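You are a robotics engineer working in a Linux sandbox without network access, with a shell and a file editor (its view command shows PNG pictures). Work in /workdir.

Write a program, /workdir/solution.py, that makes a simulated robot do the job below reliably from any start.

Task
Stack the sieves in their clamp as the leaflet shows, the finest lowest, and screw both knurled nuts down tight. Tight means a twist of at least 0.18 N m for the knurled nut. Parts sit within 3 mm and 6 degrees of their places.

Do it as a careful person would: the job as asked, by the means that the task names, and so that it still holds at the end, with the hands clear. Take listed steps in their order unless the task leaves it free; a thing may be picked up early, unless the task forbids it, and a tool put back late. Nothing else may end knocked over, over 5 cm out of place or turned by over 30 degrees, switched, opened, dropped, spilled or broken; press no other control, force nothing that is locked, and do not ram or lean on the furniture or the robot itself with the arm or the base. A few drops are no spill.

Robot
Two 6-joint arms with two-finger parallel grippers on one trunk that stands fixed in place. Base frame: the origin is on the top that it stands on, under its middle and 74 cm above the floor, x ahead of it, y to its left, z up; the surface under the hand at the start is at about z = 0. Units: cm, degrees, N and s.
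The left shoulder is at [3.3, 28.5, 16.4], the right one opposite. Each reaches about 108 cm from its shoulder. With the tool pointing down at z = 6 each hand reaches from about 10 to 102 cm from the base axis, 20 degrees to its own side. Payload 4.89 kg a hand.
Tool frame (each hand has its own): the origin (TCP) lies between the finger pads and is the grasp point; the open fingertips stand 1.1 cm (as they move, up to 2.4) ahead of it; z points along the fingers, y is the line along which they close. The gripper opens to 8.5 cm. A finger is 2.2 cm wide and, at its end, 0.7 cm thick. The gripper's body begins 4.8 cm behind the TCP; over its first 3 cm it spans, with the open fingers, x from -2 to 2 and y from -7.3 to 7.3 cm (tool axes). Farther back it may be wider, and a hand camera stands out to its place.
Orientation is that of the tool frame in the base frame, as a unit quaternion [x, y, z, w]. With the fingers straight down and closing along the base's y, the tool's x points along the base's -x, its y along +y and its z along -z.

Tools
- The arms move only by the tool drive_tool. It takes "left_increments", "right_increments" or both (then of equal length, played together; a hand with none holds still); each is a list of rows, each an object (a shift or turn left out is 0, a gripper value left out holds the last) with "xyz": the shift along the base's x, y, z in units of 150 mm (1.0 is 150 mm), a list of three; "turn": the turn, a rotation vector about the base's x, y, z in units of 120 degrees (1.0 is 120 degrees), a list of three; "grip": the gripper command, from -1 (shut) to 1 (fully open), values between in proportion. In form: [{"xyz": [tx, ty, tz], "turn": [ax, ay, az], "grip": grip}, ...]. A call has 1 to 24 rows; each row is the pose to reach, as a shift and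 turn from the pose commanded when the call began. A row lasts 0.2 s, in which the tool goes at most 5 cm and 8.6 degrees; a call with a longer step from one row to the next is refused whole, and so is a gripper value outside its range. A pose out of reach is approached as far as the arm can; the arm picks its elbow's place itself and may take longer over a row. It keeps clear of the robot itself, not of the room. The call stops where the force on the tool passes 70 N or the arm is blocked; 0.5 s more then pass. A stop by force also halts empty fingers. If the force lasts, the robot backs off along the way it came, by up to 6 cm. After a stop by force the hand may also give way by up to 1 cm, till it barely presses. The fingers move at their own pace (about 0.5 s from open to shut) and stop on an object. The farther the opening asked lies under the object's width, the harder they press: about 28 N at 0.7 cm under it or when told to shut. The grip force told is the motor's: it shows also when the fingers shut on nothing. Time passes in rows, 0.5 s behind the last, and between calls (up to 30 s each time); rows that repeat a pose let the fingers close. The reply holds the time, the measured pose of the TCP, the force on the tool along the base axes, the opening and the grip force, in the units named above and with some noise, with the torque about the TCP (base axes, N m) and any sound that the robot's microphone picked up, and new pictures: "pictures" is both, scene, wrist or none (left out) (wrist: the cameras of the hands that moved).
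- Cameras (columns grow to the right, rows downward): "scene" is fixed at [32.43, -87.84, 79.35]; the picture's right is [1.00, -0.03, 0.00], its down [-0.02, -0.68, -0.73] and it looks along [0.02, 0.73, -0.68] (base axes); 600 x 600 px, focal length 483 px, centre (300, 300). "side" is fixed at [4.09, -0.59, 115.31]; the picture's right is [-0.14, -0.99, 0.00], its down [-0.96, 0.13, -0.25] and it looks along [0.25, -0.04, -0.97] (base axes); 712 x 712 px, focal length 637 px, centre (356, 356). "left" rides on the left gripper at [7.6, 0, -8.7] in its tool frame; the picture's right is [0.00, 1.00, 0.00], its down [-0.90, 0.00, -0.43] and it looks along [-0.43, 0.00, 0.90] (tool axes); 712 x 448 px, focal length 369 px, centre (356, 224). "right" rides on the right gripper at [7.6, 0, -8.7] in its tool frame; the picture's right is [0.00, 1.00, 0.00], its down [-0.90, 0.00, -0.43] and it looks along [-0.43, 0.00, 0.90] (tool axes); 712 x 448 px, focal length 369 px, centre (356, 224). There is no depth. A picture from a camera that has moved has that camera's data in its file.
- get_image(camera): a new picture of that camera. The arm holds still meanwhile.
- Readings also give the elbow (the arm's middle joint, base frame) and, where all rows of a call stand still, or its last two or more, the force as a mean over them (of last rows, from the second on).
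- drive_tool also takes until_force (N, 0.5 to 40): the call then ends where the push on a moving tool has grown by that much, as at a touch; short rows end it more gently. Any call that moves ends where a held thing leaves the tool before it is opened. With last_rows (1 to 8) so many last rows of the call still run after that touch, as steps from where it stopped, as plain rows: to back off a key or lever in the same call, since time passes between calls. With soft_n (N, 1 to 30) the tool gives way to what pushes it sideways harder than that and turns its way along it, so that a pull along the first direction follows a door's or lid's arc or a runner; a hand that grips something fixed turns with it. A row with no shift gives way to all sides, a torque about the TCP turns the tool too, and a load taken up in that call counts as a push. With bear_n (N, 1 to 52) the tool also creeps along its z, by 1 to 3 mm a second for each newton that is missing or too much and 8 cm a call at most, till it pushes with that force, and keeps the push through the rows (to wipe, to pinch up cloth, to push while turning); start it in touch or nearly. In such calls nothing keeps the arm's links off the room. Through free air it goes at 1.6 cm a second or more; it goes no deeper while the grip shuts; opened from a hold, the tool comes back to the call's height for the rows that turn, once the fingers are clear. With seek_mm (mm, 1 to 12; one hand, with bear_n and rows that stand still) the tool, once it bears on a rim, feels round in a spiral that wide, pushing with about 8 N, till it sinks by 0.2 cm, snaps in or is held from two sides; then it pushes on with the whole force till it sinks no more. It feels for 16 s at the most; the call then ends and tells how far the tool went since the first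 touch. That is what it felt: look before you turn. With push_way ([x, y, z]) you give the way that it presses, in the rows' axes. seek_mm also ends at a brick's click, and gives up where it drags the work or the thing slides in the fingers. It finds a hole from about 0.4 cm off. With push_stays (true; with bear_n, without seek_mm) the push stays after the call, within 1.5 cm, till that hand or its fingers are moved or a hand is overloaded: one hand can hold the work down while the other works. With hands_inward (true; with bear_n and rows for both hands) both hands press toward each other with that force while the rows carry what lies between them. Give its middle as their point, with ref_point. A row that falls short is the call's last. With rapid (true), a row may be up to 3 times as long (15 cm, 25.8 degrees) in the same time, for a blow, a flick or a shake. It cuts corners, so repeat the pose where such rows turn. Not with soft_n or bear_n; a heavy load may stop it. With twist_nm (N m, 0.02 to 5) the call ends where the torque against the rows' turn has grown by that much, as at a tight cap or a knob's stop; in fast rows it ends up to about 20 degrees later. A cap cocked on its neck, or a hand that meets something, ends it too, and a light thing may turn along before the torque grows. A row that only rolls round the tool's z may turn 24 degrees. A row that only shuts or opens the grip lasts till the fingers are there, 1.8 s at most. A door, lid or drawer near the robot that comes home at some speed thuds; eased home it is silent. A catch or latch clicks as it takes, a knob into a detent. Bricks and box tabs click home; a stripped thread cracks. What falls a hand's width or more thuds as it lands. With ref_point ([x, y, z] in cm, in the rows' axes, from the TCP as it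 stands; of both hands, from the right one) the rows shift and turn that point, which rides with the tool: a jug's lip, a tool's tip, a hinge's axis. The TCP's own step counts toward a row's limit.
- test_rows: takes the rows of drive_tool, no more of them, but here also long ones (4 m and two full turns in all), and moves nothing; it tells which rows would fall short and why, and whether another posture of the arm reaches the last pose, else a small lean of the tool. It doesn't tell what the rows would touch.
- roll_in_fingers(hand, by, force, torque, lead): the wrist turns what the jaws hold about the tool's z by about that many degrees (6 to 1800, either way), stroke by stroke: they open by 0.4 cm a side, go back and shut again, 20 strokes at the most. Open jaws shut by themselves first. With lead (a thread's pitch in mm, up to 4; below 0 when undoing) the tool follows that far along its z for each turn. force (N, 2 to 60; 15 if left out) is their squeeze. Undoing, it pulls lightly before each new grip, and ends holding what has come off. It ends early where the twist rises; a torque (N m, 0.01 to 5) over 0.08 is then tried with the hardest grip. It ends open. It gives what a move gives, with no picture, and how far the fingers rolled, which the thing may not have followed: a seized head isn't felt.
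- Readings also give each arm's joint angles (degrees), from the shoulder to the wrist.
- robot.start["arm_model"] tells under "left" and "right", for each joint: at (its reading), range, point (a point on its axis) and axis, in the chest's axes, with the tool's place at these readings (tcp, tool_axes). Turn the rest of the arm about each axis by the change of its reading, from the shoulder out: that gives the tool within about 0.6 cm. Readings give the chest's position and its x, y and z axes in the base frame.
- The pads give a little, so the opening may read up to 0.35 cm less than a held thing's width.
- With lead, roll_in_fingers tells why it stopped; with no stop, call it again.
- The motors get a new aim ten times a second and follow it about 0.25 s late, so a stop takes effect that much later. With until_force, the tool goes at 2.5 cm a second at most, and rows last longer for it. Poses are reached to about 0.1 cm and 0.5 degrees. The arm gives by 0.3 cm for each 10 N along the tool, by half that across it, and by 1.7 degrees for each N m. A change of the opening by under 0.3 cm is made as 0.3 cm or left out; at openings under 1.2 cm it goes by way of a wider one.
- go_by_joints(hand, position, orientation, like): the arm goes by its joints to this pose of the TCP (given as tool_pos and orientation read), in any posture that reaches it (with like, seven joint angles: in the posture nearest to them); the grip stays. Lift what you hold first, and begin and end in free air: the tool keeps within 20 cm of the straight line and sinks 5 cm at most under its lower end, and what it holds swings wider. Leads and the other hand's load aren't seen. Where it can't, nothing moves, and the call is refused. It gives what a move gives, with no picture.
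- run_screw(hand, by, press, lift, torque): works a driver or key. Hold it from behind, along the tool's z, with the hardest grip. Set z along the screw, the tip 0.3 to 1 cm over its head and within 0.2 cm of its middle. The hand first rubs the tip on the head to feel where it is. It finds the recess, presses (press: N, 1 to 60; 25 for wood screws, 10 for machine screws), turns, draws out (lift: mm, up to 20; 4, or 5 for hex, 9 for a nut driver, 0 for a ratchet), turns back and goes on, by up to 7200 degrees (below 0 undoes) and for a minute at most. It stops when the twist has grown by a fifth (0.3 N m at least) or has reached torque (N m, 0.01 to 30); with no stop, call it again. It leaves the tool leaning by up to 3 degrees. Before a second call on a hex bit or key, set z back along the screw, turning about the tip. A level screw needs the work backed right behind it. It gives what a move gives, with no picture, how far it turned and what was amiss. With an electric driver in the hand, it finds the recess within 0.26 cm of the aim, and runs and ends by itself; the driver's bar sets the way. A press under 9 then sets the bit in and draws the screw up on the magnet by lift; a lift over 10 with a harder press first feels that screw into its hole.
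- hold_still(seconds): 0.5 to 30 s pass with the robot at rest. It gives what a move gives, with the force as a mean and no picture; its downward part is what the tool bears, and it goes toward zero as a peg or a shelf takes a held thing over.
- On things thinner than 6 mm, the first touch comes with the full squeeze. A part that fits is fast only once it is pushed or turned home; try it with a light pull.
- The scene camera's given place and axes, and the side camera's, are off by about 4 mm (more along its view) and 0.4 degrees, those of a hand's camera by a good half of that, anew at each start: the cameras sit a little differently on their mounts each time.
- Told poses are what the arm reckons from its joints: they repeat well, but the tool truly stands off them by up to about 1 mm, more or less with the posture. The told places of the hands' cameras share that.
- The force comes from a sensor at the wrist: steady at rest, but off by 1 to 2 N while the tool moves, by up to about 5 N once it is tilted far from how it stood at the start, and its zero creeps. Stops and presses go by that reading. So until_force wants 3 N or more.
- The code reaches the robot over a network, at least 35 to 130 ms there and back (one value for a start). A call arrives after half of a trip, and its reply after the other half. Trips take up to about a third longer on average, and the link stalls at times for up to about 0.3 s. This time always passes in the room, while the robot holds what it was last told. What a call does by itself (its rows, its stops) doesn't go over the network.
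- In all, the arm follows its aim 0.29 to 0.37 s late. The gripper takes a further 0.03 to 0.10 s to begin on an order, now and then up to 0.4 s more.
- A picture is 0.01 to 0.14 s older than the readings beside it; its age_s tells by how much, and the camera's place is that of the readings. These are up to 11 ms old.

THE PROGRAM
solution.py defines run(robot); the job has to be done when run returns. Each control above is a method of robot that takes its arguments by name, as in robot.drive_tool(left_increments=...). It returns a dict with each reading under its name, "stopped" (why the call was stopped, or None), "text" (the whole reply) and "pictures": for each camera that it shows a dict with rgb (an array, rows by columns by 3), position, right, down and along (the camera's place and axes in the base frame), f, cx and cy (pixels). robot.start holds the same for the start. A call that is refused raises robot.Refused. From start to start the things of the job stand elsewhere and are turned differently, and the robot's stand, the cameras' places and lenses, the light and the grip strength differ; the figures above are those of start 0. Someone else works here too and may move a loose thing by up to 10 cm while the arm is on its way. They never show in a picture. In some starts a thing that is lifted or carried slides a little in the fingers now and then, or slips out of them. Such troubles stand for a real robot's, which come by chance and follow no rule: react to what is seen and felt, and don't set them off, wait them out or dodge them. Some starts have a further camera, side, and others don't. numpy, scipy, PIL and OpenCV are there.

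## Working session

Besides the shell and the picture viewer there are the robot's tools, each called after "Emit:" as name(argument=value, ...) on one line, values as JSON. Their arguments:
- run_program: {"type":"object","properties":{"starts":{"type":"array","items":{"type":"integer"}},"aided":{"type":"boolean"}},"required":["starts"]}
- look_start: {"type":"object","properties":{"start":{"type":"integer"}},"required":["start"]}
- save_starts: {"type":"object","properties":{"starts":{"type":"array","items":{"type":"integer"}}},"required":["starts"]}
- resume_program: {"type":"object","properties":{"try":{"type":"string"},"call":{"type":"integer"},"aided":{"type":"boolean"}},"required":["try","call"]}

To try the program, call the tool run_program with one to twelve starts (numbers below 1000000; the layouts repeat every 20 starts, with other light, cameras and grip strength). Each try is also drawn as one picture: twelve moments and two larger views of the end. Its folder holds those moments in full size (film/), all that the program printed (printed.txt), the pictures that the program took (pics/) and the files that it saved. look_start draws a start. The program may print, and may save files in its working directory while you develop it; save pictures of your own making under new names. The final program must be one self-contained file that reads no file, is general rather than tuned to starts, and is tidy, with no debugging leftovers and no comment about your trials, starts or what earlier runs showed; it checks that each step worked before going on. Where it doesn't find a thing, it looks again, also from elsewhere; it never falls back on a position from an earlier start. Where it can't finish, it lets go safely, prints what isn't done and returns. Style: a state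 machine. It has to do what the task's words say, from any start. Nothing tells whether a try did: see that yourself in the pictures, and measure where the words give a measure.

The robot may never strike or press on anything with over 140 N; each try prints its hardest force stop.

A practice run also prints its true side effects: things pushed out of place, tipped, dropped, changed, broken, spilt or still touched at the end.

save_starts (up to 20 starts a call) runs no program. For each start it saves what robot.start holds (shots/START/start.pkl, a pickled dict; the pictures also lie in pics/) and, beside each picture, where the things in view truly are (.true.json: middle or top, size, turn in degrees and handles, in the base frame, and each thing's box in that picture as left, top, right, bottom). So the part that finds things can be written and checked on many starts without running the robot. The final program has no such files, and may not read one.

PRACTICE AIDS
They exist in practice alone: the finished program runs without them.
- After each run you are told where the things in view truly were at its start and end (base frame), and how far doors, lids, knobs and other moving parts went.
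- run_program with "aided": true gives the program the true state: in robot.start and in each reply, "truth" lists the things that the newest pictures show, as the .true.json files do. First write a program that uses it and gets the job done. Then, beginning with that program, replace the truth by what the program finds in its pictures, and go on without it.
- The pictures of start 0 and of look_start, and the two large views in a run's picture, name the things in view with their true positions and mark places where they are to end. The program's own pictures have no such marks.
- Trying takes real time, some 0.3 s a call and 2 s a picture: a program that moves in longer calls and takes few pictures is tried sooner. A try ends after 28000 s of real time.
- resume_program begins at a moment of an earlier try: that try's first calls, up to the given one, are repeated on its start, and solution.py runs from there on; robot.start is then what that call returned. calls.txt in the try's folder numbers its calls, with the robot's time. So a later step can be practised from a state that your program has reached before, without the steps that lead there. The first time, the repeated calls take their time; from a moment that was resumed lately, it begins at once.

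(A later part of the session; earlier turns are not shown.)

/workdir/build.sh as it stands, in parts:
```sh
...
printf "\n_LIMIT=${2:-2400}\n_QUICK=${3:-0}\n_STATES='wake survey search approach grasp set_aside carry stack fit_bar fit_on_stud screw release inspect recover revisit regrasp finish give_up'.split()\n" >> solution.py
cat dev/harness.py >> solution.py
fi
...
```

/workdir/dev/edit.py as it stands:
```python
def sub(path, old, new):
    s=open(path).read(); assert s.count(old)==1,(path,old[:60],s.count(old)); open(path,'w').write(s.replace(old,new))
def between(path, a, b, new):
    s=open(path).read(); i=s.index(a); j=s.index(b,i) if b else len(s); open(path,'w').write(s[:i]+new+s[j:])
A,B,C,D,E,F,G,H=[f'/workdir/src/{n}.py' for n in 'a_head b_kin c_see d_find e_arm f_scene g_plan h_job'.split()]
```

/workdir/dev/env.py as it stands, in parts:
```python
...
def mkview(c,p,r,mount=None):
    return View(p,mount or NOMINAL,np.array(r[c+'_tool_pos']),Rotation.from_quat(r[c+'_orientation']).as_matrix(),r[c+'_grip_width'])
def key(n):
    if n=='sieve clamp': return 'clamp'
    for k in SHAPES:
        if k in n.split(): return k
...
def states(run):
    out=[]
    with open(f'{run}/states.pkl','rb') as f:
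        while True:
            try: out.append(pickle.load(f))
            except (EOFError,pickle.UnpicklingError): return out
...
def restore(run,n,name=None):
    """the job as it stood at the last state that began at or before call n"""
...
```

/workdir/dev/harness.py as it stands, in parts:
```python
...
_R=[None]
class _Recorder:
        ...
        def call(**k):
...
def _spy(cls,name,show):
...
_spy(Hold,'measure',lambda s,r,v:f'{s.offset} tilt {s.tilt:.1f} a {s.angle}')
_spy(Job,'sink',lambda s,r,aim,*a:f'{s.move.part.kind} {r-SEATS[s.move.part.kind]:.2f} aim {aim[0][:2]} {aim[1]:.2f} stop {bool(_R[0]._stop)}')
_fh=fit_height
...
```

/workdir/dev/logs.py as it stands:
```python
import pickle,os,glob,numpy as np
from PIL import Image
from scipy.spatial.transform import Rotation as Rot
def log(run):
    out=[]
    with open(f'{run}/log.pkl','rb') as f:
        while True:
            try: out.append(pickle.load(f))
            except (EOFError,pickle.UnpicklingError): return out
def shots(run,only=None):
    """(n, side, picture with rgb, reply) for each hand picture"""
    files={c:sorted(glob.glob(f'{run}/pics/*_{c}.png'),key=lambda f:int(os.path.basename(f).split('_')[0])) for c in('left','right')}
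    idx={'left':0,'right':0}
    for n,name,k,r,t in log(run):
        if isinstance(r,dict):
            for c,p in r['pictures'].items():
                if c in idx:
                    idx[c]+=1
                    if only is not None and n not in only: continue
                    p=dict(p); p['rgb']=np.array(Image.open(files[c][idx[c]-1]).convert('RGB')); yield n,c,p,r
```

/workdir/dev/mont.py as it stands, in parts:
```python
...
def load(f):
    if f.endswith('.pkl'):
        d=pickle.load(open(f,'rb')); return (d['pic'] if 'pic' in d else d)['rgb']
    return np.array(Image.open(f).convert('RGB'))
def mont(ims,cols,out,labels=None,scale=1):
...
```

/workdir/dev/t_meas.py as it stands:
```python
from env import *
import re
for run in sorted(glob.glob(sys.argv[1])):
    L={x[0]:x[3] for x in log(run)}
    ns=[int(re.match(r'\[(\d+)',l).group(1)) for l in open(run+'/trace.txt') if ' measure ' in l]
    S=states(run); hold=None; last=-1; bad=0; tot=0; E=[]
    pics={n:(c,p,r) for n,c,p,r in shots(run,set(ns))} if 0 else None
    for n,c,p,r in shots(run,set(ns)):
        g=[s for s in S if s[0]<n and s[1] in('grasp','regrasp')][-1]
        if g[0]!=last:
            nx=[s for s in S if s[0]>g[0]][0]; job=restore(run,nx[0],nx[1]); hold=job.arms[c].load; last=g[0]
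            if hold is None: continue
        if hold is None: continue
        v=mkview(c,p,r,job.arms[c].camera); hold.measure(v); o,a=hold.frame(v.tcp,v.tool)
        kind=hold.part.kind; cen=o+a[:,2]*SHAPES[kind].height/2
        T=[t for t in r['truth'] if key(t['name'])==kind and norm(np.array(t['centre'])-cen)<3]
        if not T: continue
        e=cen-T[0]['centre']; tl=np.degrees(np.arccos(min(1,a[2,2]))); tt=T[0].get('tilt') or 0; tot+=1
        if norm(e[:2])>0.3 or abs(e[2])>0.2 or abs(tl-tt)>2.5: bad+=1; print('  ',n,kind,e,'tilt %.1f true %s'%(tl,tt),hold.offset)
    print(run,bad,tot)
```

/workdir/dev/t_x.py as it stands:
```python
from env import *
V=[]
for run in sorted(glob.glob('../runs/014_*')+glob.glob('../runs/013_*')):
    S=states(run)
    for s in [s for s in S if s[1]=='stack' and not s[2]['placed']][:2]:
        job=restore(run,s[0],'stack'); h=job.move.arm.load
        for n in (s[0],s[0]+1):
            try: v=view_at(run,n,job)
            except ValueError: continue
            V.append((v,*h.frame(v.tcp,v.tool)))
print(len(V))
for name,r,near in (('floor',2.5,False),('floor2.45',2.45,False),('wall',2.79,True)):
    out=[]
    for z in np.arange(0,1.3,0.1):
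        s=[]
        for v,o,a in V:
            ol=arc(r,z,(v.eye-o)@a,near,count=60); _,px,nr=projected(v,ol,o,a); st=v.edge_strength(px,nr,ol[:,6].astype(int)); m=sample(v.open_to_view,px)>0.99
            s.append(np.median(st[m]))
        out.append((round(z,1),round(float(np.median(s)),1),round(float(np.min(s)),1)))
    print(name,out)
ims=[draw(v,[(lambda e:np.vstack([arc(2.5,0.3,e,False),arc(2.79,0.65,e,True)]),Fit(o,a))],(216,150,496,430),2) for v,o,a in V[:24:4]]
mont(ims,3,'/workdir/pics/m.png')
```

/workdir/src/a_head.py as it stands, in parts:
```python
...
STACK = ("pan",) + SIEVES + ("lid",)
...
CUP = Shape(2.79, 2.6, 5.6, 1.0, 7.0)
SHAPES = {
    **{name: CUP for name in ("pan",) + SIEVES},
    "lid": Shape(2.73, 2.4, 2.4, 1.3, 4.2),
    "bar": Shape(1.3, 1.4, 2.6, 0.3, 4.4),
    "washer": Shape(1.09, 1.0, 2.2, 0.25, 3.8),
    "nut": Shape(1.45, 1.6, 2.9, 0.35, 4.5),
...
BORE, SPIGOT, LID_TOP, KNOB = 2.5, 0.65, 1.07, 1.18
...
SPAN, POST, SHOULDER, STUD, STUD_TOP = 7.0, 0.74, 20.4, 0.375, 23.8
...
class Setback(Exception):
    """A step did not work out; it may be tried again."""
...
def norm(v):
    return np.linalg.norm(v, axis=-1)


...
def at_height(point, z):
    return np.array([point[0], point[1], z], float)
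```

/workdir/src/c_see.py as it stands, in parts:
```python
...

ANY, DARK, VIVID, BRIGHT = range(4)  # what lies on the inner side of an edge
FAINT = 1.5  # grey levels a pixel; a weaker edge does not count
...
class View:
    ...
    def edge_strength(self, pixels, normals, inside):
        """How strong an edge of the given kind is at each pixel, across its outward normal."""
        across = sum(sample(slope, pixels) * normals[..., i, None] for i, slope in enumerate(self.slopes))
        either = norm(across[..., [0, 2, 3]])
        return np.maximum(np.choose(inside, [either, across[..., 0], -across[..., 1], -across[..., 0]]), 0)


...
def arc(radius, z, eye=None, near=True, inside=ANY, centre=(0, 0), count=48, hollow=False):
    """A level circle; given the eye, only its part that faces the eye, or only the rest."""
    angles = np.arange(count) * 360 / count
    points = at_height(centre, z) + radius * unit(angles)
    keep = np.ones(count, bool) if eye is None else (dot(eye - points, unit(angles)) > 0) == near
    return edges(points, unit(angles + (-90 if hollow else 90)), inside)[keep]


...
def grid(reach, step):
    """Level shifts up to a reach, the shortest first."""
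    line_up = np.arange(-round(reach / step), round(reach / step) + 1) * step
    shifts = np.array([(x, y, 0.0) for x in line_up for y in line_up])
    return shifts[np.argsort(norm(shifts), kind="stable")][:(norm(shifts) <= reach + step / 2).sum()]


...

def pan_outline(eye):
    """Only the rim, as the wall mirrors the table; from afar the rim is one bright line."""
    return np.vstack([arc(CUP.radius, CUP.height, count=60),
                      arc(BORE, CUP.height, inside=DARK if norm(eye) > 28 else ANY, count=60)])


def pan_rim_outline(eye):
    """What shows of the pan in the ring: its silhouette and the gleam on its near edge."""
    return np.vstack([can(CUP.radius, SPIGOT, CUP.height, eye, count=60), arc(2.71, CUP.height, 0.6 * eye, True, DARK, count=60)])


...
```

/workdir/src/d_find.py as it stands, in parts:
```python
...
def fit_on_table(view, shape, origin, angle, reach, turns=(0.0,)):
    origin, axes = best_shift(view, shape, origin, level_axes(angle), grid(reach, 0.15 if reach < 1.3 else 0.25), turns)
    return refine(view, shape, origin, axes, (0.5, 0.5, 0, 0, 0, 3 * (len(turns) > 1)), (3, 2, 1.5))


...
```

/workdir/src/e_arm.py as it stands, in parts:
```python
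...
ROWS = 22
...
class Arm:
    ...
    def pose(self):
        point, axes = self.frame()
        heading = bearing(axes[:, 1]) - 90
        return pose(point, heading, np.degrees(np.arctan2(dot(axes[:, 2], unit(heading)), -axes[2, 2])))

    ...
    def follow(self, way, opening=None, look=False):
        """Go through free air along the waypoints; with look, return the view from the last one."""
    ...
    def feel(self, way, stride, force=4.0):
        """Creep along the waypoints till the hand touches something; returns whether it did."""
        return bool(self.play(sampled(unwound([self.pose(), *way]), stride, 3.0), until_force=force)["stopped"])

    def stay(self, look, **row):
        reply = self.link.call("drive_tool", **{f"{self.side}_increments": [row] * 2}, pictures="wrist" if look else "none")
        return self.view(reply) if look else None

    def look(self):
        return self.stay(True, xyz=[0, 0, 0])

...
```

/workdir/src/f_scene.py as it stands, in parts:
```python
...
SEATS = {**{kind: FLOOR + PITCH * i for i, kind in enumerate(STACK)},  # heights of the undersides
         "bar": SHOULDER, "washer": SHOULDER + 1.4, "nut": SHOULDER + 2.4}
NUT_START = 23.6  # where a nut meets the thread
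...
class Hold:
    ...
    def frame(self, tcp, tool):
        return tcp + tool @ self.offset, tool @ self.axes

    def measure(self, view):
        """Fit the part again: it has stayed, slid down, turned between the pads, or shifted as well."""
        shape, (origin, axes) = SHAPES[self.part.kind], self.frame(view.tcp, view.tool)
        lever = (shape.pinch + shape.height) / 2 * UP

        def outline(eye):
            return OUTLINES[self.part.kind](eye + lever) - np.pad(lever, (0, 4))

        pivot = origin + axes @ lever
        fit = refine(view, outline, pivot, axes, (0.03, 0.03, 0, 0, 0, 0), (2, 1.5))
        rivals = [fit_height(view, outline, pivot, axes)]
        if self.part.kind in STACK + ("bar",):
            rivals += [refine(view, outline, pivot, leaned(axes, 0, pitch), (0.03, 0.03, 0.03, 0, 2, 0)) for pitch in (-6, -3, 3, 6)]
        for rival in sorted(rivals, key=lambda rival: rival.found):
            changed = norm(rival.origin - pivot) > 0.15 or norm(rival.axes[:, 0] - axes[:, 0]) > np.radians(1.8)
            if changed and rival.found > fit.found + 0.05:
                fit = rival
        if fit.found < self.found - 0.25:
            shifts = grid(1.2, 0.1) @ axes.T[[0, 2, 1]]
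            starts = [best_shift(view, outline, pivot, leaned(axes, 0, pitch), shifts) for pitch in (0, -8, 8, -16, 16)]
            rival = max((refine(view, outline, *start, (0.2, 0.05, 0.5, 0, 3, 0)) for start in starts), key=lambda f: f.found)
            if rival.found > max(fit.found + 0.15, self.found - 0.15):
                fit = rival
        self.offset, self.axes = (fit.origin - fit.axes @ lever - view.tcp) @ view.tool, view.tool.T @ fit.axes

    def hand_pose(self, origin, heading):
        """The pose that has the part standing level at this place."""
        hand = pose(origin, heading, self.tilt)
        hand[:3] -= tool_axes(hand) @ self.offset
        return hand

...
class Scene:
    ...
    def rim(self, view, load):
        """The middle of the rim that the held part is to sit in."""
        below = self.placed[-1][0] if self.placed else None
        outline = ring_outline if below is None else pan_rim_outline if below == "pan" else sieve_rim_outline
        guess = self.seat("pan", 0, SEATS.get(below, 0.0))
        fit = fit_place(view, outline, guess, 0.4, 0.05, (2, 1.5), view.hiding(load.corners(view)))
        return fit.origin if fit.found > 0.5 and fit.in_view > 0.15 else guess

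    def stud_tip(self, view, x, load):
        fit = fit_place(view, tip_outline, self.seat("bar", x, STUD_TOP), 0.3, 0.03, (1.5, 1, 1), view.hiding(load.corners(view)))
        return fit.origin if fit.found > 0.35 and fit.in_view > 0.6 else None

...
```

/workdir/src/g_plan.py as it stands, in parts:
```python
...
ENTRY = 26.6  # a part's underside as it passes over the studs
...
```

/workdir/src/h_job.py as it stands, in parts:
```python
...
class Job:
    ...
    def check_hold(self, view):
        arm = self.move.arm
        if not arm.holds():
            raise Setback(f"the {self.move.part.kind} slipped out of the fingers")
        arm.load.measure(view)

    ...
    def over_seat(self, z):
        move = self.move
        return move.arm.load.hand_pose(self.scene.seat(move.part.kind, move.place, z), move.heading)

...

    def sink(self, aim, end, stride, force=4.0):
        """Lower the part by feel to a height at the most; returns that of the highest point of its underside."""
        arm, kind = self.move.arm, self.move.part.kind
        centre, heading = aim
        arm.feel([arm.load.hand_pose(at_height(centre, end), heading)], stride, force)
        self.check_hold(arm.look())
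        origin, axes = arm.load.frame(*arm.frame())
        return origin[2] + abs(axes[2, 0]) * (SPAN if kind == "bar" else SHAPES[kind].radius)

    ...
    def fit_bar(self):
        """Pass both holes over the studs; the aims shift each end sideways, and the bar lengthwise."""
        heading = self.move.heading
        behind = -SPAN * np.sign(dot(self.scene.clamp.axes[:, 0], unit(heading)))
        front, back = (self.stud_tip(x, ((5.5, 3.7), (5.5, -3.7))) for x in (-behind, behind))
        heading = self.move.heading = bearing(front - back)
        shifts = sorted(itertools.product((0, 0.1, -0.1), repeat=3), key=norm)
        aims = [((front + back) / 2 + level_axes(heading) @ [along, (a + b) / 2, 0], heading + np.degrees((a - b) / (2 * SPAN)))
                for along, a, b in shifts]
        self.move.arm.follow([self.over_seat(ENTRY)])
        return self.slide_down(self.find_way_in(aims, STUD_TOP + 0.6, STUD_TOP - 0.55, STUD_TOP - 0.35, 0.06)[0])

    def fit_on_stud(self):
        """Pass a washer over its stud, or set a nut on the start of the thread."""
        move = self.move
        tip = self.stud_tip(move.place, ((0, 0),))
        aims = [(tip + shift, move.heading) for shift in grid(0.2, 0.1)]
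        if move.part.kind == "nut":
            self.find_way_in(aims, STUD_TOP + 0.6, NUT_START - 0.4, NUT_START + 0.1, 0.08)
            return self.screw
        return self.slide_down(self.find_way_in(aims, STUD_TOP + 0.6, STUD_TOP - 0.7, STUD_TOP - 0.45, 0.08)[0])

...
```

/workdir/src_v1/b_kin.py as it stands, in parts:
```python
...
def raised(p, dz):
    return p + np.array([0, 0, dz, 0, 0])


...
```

View /workdir/pics/m.png

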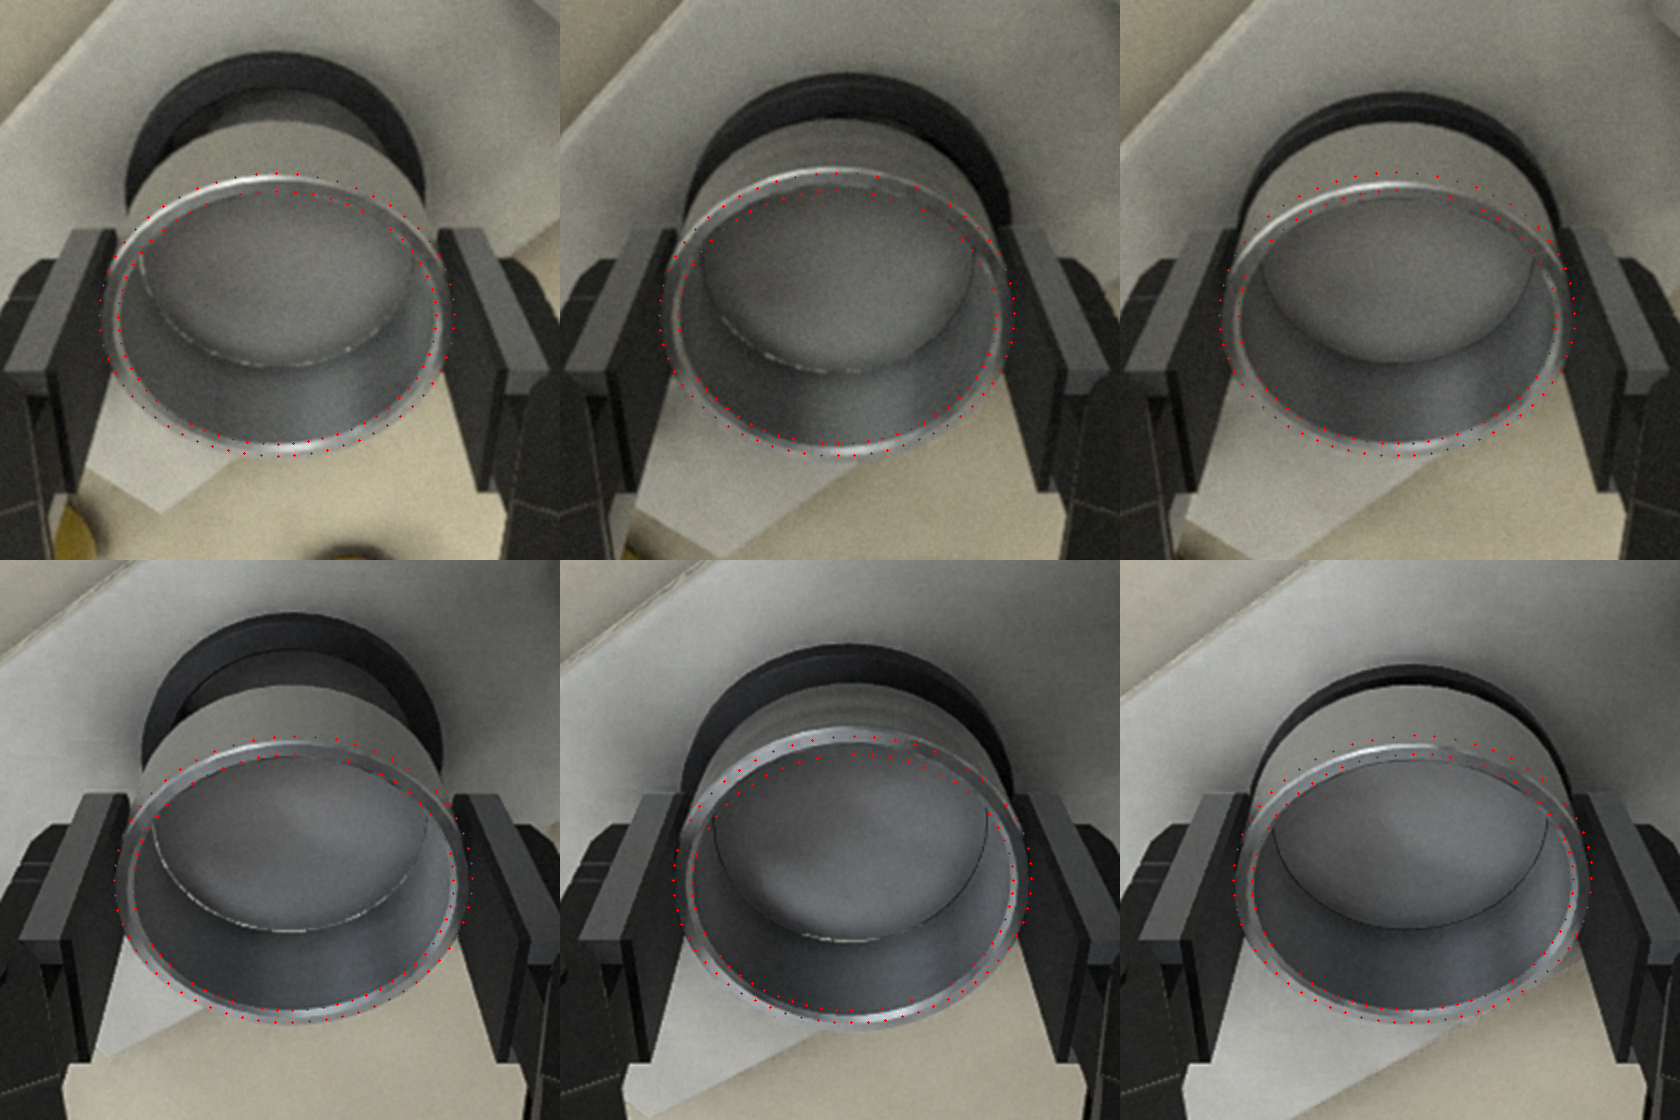

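```bash
cd /workdir/dev && sed -i "s/+glob.glob('..\/runs\/013_\*')//" t_x.py && python t_x.py
```

```text
22
floor [(np.float64(0.0), 1.7, 1.2), (np.float64(0.1), 2.0, 1.6), (np.float64(0.2), 2.7, 2.2), (np.float64(0.3), 3.2, 2.2), (np.float64(0.4), 3.4, 2.4), (np.float64(0.5), 3.4, 2.0), (np.float64(0.6), 4.9, 1.8), (np.float64(0.7), 9.6, 3.2), (np.float64(0.8), 3.7, 1.5), (np.float64(0.9), 2.0, 1.5), (np.float64(1.0), 2.0, 1.7), (np.float64(1.1), 2.0, 1.4), (np.float64(1.2), 1.7, 1.1)]
floor2.45 [(np.float64(0.0), 1.6, 1.2), (np.float64(0.1), 1.8, 1.4), (np.float64(0.2), 2.2, 1.5), (np.float64(0.3), 2.8, 2.2), (np.float64(0.4), 3.3, 2.4), (np.float64(0.5), 3.2, 2.3), (np.float64(0.6), 5.0, 1.9), (np.float64(0.7), 5.2, 2.2), (np.float64(0.8), 8.8, 3.6), (np.float64(0.9), 2.5, 1.6), (np.float64(1.0), 2.1, 1.6), (np.float64(1.1), 2.1, 1.6), (np.float64(1.2), 1.9, 1.4)]
wall [(np.float64(0.0), 1.3, 0.6), (np.float64(0.1), 1.4, 0.7), (np.float64(0.2), 1.5, 0.7), (np.float64(0.3), 1.7, 0.9), (np.float64(0.4), 1.7, 0.8), (np.float64(0.5), 2.2, 0.8), (np.float64(0.6), 7.6, 1.5), (np.float64(0.7), 18.3, 8.7), (np.float64(0.8), 19.0, 10.1), (np.float64(0.9), 7.8, 1.7), (np.float64(1.0), 2.4, 0.8), (np.float64(1.1), 1.0, 0.4), (np.float64(1.2), 0.8, 0.3)]
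```

```bash
cd /workdir/dev && python - <<'E'
exec(open('edit.py').read())
between(C,"def pan_outline(eye):","def pan_rim_outline",'''def pan_outline(eye):
    """From afar only the rim shows, as one bright line; from close by the wall's foot does too."""
    if norm(eye) > 28:
        return np.vstack([arc(CUP.radius, CUP.height, count=60), arc(BORE, CUP.height, inside=DARK, count=60)])
    return np.vstack([arc(CUP.radius, CUP.height, count=60), arc(BORE, CUP.height, count=60),
                      arc(CUP.radius, 0.75, eye, True, count=60), arc(BORE, 0.71, eye, False, count=40)])


''')
sub(F,'''        if self.part.kind in STACK + ("bar",):
''','''        if self.part.kind not in ("lid", "washer", "nut"):
''')
E
cat > t_x.py <<'E'
from env import *
for run in sorted(glob.glob('../runs/014_*')+glob.glob('../runs/011_*')):
    if not os.path.exists(run+'/states.pkl'): continue
    S=states(run); L={x[0]:x[3] for x in log(run)}
    for s in [s for s in S if s[1]=='grasp' and not s[2]['placed']][:2]:
        job=restore(run,s[0],'grasp'); out=[]
        for n,c,p,r in shots(run,set(range(s[0],s[0]+5))):
            v=mkview(c,p,r,job.arms[c].camera); T=[t for t in r['truth'] if key(t['name'])=='pan'][0]
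            if T['centre'][2]>1.5: continue
            f=fit_on_table(v,pan_outline,at_height(T['centre'],0)+[0.2,-0.1,0],0.,0.45)
            out.append(f"{(f.origin-T['centre'])[:2]} f{f.found:.2f}")
        print(run[-11:],*out)
E
python t_x.py; python t_meas.py '../runs/014_*' 2>&1 | tail -60
```

```text
011_start40 [-0.07 -0.02] f0.68 [-0.    0.08] f0.67 [0.02 0.08] f0.71
011_start40 [-0. -0.] f0.71 [0.01 0.07] f0.93 [-0.01  0.04] f0.88
011_start41 [-0.22 -0.02] f0.67 [-0.23  0.03] f0.64 [-0.2   0.05] f0.72
011_start42 [ 0.05 -0.04] f0.70 [ 0.05 -0.05] f0.70 [-0.01  0.04] f0.70
011_start45 [-0.15  0.13] f0.67 [-0.11  0.11] f0.86 [-0.12  0.09] f0.91
011_start46 [-0.13 -0.1 ] f0.80 [-0.12 -0.09] f0.87 [-0.11 -0.03] f0.87
011_start47 [0.02 0.06] f0.74 [0.01 0.06] f0.74 [-0.06  0.04] f0.78
011_start48 [-0.03 -0.1 ] f0.85 [-0.01 -0.08] f0.72 [ 0.   -0.03] f0.73
011_start48 [-0.12 -0.04] f0.79 [-0.1  -0.02] f0.72 [ 0.02 -0.  ] f0.68
011_start49 [-0.05 -0.05] f0.80 [-0.06 -0.05] f0.86 [-0.06 -0.06] f0.84
011_start50 [-0.02 -0.02] f0.71 [-0.04 -0.02] f0.75 [-0.09 -0.01] f0.76
011_start51 [-0.09  0.04] f0.67 [-0.1   0.01] f0.84 [-0.12 -0.02] f0.90
011_start52 [-0.01  0.04] f0.70 [-0.05  0.05] f0.80 [-0.04  0.05] f0.81
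011_start53 [-0.08  0.02] f0.71 [-0.11  0.01] f0.81 [-0.01 -0.02] f0.78
014_start40 [-0.03 -0.03] f0.80 [-0.04  0.01] f0.87 [-0.04 -0.01] f0.76
014_start40 [-0.03  0.01] f0.80 [0.01 0.02] f0.86 [-0.04 -0.01] f0.75
014_start41 [-0.14  0.02] f0.67 [-0.11  0.02] f0.73 [-0.11  0.09] f0.69
014_start41 [-0.2   0.03] f0.84 [-0.15  0.08] f0.70 [-0.08  0.06] f0.83
014_start48 [-0.01 -0.1 ] f0.80 [-0.01 -0.08] f0.72 [-0.01 -0.04] f0.75
014_start48 [-0.04 -0.01] f0.82 [-0.04  0.01] f0.76 [-0.04 -0.01] f0.81
014_start49 [-0.04  0.04] f0.73 [-0.05  0.06] f0.88 [-0.07  0.08] f0.91
014_start51 [-0.1 -0. ] f0.63 [-0.09  0.02] f0.80 [-0.1  -0.05] f0.84
014_start51 [-0.06 -0.04] f0.77 [-0.05 -0.02] f0.87 [-0.11  0.03] f0.96
014_start53 [-0.07 -0.01] f0.77 [-0.11  0.01] f0.78 [-0.1  -0.04] f0.79
014_start53 [-0.03 -0.01] f0.82 [-0.03 -0.02] f0.75 [-0.01 -0.04] f0.83
../runs/014_start40 0 103
   78 pan [-0.11  0.14 -0.03] tilt 3.7 true 1 [0.13 0.01 2.97]
../runs/014_start41 1 126
../runs/014_start48 0 119
../runs/014_start49 0 57
   81 pan [-0.09 -0.02 -0.13] tilt 13.2 true 16 [-0.03 -0.01  2.98]
   84 pan [-0.   -0.05 -0.14] tilt 12.4 true 15 [-0.03 -0.01  2.98]
   358 bar [-0.05  0.04  0.34] tilt 2.2 true 0 [ 0.1  -0.01  2.71]
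   360 bar [-0.03  0.12  0.26] tilt 0.1 true 2 [ 0.1  -0.02  2.71]
../runs/014_start51 4 87
   48 pan [ 0.11 -0.16 -0.07] tilt 12.6 true 18 [-0.11 -0.02  2.97]
   63 pan [ 0.21 -0.24 -0.55] tilt 12.0 true 18 [ 0.33 -0.01  3.23]
   66 pan [-0.06  0.03  0.03] tilt 13.8 true 11 [1.27 0.01 2.67]
   72 pan [ 0.19 -0.2  -0.06] tilt 6.5 true 0 [1.05 0.   2.72]
   75 pan [ 0.22 -0.34 -0.01] tilt 1.6 true 6 [0.78 0.   2.69]
   78 pan [ 0.2  -0.31 -0.5 ] tilt 2.2 true 4 [0.75 0.   3.08]
   81 pan [ 0.25 -0.26 -0.57] tilt 1.1 true 3 [0.76 0.   3.08]
   84 pan [ 0.22 -0.26 -0.56] tilt 2.3 true 4 [0.76 0.   3.08]
   87 pan [ 0.19 -0.34 -0.52] tilt 1.5 true 3 [0.75 0.   3.08]
   90 pan [ 0.23 -0.32 -0.55] tilt 1.4 true 3 [0.75 0.01 3.08]
   93 pan [ 0.3  -0.27 -0.49] tilt 5.0 true 2 [0.64 0.01 3.06]
   335 bar [-0.08 -0.04  0.01] tilt 3.7 true 0 [-0.04 -0.    2.64]
   341 bar [-0.01 -0.04 -0.03] tilt 0.3 true 3 [-0.04  0.    2.64]
   358 bar [-0.05 -0.02 -0.04] tilt 2.7 true 0 [0.01 0.01 2.64]
../runs/014_start53 14 85
```

```bash
cd /workdir/dev && python - <<'E'
exec(open('edit.py').read())
sub(E,'''    def stay(self, look, **row):''','''    def bear(self, force):
        """Press down for a while, giving way to all sides."""
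        self.link.call("drive_tool", **{f"{self.side}_increments": [{"xyz": [0, 0, 0]}] * ROWS}, bear_n=force, soft_n=1.0)

    def stay(self, look, **row):''')
between(H,"    def sink(self, aim","    def stud_tip(self",'''    def underside(self):
        """The height of the highest point of the held part's underside, from a fresh look."""
        arm, kind = self.move.arm, self.move.part.kind
        self.check_hold(arm.look())
        origin, axes = arm.load.frame(*arm.frame())
        return origin[2] + abs(axes[2, 0]) * (SPAN if kind == "bar" else SHAPES[kind].radius)

    def sink(self, aim, end, stride, force=4.0):
        """Lower the part by feel, to a height at the most; an aim is a place and a heading."""
        self.move.arm.feel([self.move.arm.load.hand_pose(at_height(aim[0], end), aim[1])], stride, force)
        return self.underside()

    def probe(self, aim, start, end, stride):
        """Lift the part to a height, move it over an aim and lower it there."""
        arm = self.move.arm
        over = arm.load.hand_pose(at_height(aim[0], start), aim[1])
        arm.follow([raised(arm.pose(), max(over[2] - arm.pose()[2], 0)), over])
        return self.sink(aim, end, stride)

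    def find_way_in(self, aims, end, inside, stride):
        """Try aim after aim over a stud till the part sinks under a height; failing that, take the best if it is close."""
        heights = []
        for aim in aims:
            heights.append(self.probe(aim, STUD_TOP + 0.6, end, stride))
            if heights[-1] < inside:
                return aim
        aim = aims[np.argmin(heights)]
        if self.probe(aim, STUD_TOP + 0.6, end, stride) > inside + 0.15:
            raise Setback(f"the {self.move.part.kind} does not go over the stud")
        return aim

    def stack(self):
        """Go down between the posts and seat the part in the rim under it; under a light push its chamfer centres it."""
        move, arm, seat = self.move, self.move.arm, SEATS[self.move.part.kind]
        view = arm.follow([self.over_seat(ENTRY), self.over_seat(seat + 2.0)], look=True)
        self.check_hold(view)
        centre = self.scene.rim(view, arm.load)
        for shift in grid(0.3, 0.3):
            gap = self.probe((centre + shift, move.heading), seat + 1.3, seat - 0.7, 0.15) - seat
            for _ in range(2):
                if 0.25 < gap < 1.0:
                    arm.bear(5.5)
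                    gap = self.underside() - seat
            if gap < -0.5 or abs(arm.load.tilt) > 12:
                break
            if gap <= 0.25:
                return self.release
        raise Setback(f"the {move.part.kind} does not find its seat")

''')
sub(H,"self.find_way_in(aims, STUD_TOP + 0.6, STUD_TOP - 0.55, STUD_TOP - 0.35, 0.06)[0])","self.find_way_in(aims, STUD_TOP - 0.55, STUD_TOP - 0.35, 0.06))")
sub(H,"self.find_way_in(aims, STUD_TOP + 0.6, NUT_START - 0.4,","self.find_way_in(aims, NUT_START - 0.4,")
sub(H,"self.find_way_in(aims, STUD_TOP + 0.6, STUD_TOP - 0.7, STUD_TOP - 0.45, 0.08)[0])","self.find_way_in(aims, STUD_TOP - 0.7, STUD_TOP - 0.45, 0.08))")
sub(C,"ANY, DARK, VIVID, BRIGHT = range(4)","ANY, DARK, VIVID = range(3)")
sub(C,"[either, across[..., 0], -across[..., 1], -across[..., 0]]","[either, across[..., 0], -across[..., 1]]")
sub('harness.py',"""_spy(Job,'sink',lambda s,r,aim,*a:f'{s.move.part.kind} {r-SEATS[s.move.part.kind]:.2f} aim {aim[0][:2]} {aim[1]:.2f} stop {bool(_R[0]._stop)}')""","""_spy(Job,'underside',lambda s,r,*a:f'{s.move.part.kind} {r-SEATS[s.move.part.kind]:.2f} at {s.move.arm.pose()} stop {bool(_R[0]._stop)}')""")
E
grep -n "SETBACK the right" -B8 -A25 ../runs/014_start48/trace.txt | cut -c1-220 | head -60; grep -n "SETBACK the right" -B6 -A12 ../runs/014_start51/trace.txt | cut -c1-220; cat t_events.py
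```

```text
309-[473 815s] APPROACH yellow 
310-[477 824s] GRASP yellow right pick [ 12.18 -29.89   3.01  65.   -45.  ] place None None part [ 11.85 -30.59   0.  ] None
311-[482 833s] SET_ASIDE yellow 
312-[484 838s]    measure [-1.57  0.    2.66] tilt -45.0 a None
313-[488 847s] APPROACH yellow 
314-[490 850s] GRASP yellow right pick [ 44.01 -22.01   2.99  49.     0.  ] place 0.0 44.63409586358145 part [ 44.01 -22.01   0.  ] 179.0
315-[495 858s] CARRY yellow 
316-[497 860s]    stop: stopped in row 7 (right hand): the held thing left the tool; the commanded pose is now the
317:[497 860s] SETBACK the right arm was stopped: stopped in row 7 (right hand): the held thing left the tool; the commanded pose is now the measured one
318-[497 860s] RECOVER yellow 
319-[499 863s] APPROACH yellow 
320-[503 870s] SEARCH yellow 
321-[505 874s] SURVEY yellow 
322-[517 891s]    take_stock missing ['yellow'] washer:2.32 washer:2.00 orange:1.57 red:1.37 bar:1.37 nut:1.15 lid:1.12 nut:1.06
323-[519 895s]    take_stock missing ['yellow'] washer:2.85 washer:2.50 orange:1.88 red:1.78 lid:1.61 bar:1.37 nut:1.23 nut:1.15
324-[521 899s]    take_stock missing ['yellow'] washer:2.99 washer:2.85 red:2.25 orange:1.88 lid:1.61 nut:1.54 bar:1.37 nut:1.23
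325-[523 902s]    take_stock missing [] washer:3.48 washer:3.35 red:2.60 orange:2.20 nut:1.91 lid:1.61 nut:1.57 bar:1.37 yellow:0.49
326-[523 902s] APPROACH yellow 
327-[523 902s] SURVEY yellow 
328-[533 915s]    take_stock missing ['yellow'] washer:2.33 washer:1.98 orange:1.55 bar:1.38 red:1.36 lid:1.32 nut:1.09 nut:1.04
329-[535 919s]    take_stock missing ['yellow'] washer:2.85 washer:2.48 orange:1.90 red:1.79 lid:1.72 bar:1.38 nut:1.22 nut:1.09
330-[537 923s]    take_stock missing ['yellow'] washer:2.97 washer:2.85 red:2.23 orange:1.90 lid:1.72 nut:1.45 bar:1.38 nut:1.22
331-[539 926s]    take_stock missing [] washer:3.46 washer:3.30 red:2.59 orange:2.23 nut:1.82 lid:1.72 nut:1.54 bar:1.38 yellow:0.49
332-[539 926s] APPROACH yellow 
333-[541 931s] SEARCH yellow 
334-[543 934s] APPROACH yellow 
335-[545 937s] SEARCH yellow 
336-[547 941s] APPROACH yellow 
337-[549 944s] SEARCH yellow 
338-[551 948s] APPROACH yellow 
339-[553 951s] SEARCH yellow 
340-[555 954s] APPROACH yellow 
341-[557 958s] SEARCH yellow 
342-[559 961s] APPROACH yellow 
117-[173 288s] RELEASE blue 
118-[174 289s] INSPECT blue 
119-[175 291s]    part_at_seat blue [ 0.1   0.07 -0.01] lean0.4 f0.88
120-[176 292s] APPROACH teal 
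121-[180 301s] GRASP teal right pick [ 14.81 -26.53   3.16  80.   -25.  ] place None None part [ 14.73 -26.98   0.  ] None
122-[185 310s]    stop: stopped in row 3 (right hand): the held thing left the tool; the commanded pose is now the
123:[185 310s] SETBACK the right arm was stopped: stopped in row 3 (right hand): the held thing left the tool; the commanded pose is now the measured one
124-[185 310s] RECOVER teal 
125-[187 312s] APPROACH teal 
126-[189 314s] APPROACH teal 
127-[191 318s] GRASP teal right pick [ 13.72 -26.37   3.16  80.   -25.  ] place None None part [ 13.64 -26.82   0.  ] None
128-[196 327s] SET_ASIDE teal 
129-[198 329s]    measure [-0.88  0.01  3.08] tilt -25.0 a None
130-[202 338s] APPROACH teal 
131-[204 340s] GRASP teal right pick [ 38.01 -22.02   2.99  47.     0.  ] place 0.0 31.132066428037916 part [ 38.01 -22.02   0.  ] 187.0
132-[209 349s] CARRY teal 
133-[211 352s]    measure [-0.02  0.01  3.  ] tilt 0.3 a 140.0
134-[211 352s]    refit_clamp 0.07 [26.78  0.2  -0.  ] a-98.7 lean0.0 v0.80 f0.89
135-[211 352s] STACK teal 
exec(open('dev/env.py').read())
for run in sys.argv[1:]:
    try: L=log(run); S=states(run)
    except Exception as e: continue
    last={}; ev=[]
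    def state(n): 
        s=[x for x in S if x[0]<n]; return (s[-1][1], STEPS[min(len(s[-1][2]['placed']),13)]) if s else None
    for n,name,k,r,t in L:
        if not isinstance(r,dict): continue
        if r.get('stopped') and 'left the tool' in r['stopped']:
            side='left' if 'left hand' in r['stopped'] else 'right'
            print(run[-10:],'SLIP call',n,state(n),r[side+'_tool_pos'])
        for th in r.get('truth') or []:
            nm=th['name']
            if key(nm) in('washer','nut',None): continue
            c=np.array(th['centre'])
            if nm in last and norm(c[:2]-last[nm][1][:2])>0.7 and abs(c[2]-last[nm][1][2])<0.2 and c[2]<12.5 and (c[2]<2 or 'clamp' in nm):
                print(run[-10:],'moved',nm,'between calls',last[nm][0],n,state(n),last[nm][1],c,round(float(norm(c-last[nm][1])),1),'yaw',last[nm][2],th.get('yaw'))
            last[nm]=(n,c,th.get('yaw'))
```

```bash
cd /workdir && python dev/t_events.py runs/0{07,08,09,10,11,12,14}_* 2>&1 | grep -E "SLIP" ; cd dev; python - <<'E'
from env import *
run='../runs/014_start48'
for n,name,k,r,t in log(run):
    if 492<=n<=499:
        print(n,name,{a:(len(b) if isinstance(b,list) else b) for a,b in k.items()}, r.get('right_tool_pos'), [ (t['centre'],t.get('tilt'),t['foot_top_z']) for t in r.get('truth') or [] if 'yellow' in t['name']])
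        if n==497: print(r['text'][:300]); print([np.array(x['xyz'])*15 for x in k['right_increments']])
ims=[p['rgb'] for n,c,p,r in shots(run,{503,523,541,543})]
mont(ims,2,'/workdir/pics/m.png')
E
```

```text
009_start3 SLIP call 106 ('grasp', 'red') [29.9, -41.39, 8.13]
11_start41 SLIP call 54 ('grasp', 'blue') [38.91, 36.99, 8.02]
11_start51 SLIP call 111 ('lower', 'green') [25.84, 1.06, 15.26]
11_start53 SLIP call 288 ('recover', 'bar') [24.02, -10.7, 30.45]
14_start41 SLIP call 333 ('set_aside', 'teal') [38.27, -25.61, 5.48]
14_start48 SLIP call 497 ('carry', 'yellow') [43.15, -21.91, 29.6]
14_start51 SLIP call 185 ('grasp', 'teal') [14.76, -26.52, 8.13]
492 drive_tool {'right_increments': 2, 'pictures': 'wrist'} [44.01, -22.06, 3.03] [([44.0, -22.0, 1.3], 0, [0.0, 2.6])]
493 drive_tool {'right_increments': 2, 'pictures': 'none'} [44.02, -21.98, 2.96] [([44.0, -22.0, 1.3], 0, [0.0, 2.6])]
494 drive_tool {'right_increments': 2, 'pictures': 'wrist'} [44.02, -21.98, 2.99] [([44.0, -22.0, 1.3], 0, [0.0, 2.6])]
495 drive_tool {'right_increments': 3, 'pictures': 'none'} [43.97, -21.97, 7.94] [([44.0, -22.0, 6.2], 0, [4.9, 7.6])]
496 test_rows {'right_increments': 3} None [([44.0, -22.0, 6.2], 0, [4.9, 7.6])]
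497 drive_tool {'right_increments': 11, 'pictures': 'wrist'} [43.15, -21.91, 29.6] [([52.1, -34.4, 2.8], 46, [-0.2, 5.8])]
time_s: 860.1
left_tool_pos: [45.98, 54.91, 37.04]
left_orientation: [0.003, 1.0, -0.002, 0.0]
left_wrist_force: [-0.5, 1.0, -0.3]
left_moment: [-0.14, -0.07, -0.02]
left_grip_width: 8.52
left_grip_force: 0.0
left_joint angles: [-36.6, -12.5, 0.0, 97.6, 84.9, 89.8, -36.9]
left_elbow: [-1.01, 35.9, 5
[array([0.  , 0.  , 4.33]), array([0.  , 0.  , 8.66]), array([ 0.  ,  0.  , 12.99]), array([ 0.  ,  0.  , 17.32]), array([ 0.  ,  0.  , 21.65]), array([ 0.  ,  0.  , 21.65]), array([-4.31,  0.47, 21.65]), array([-8.62,  0.94, 21.65]), array([-12.93,   1.41,  21.65]), array([-12.93,   1.41,  21.65]), array([-12.93,   1.41,  21.65])]
498 drive_tool {'right_increments': 2, 'pictures': 'none'} [43.12, -21.89, 29.61] [([50.9, -33.3, 2.1], 22, [-0.5, 4.6])]
499 drive_tool {'right_increments': 2, 'pictures': 'none'} [43.12, -21.89, 29.61] [([50.9, -33.3, 2.1], 22, [-0.5, 4.6])]
```

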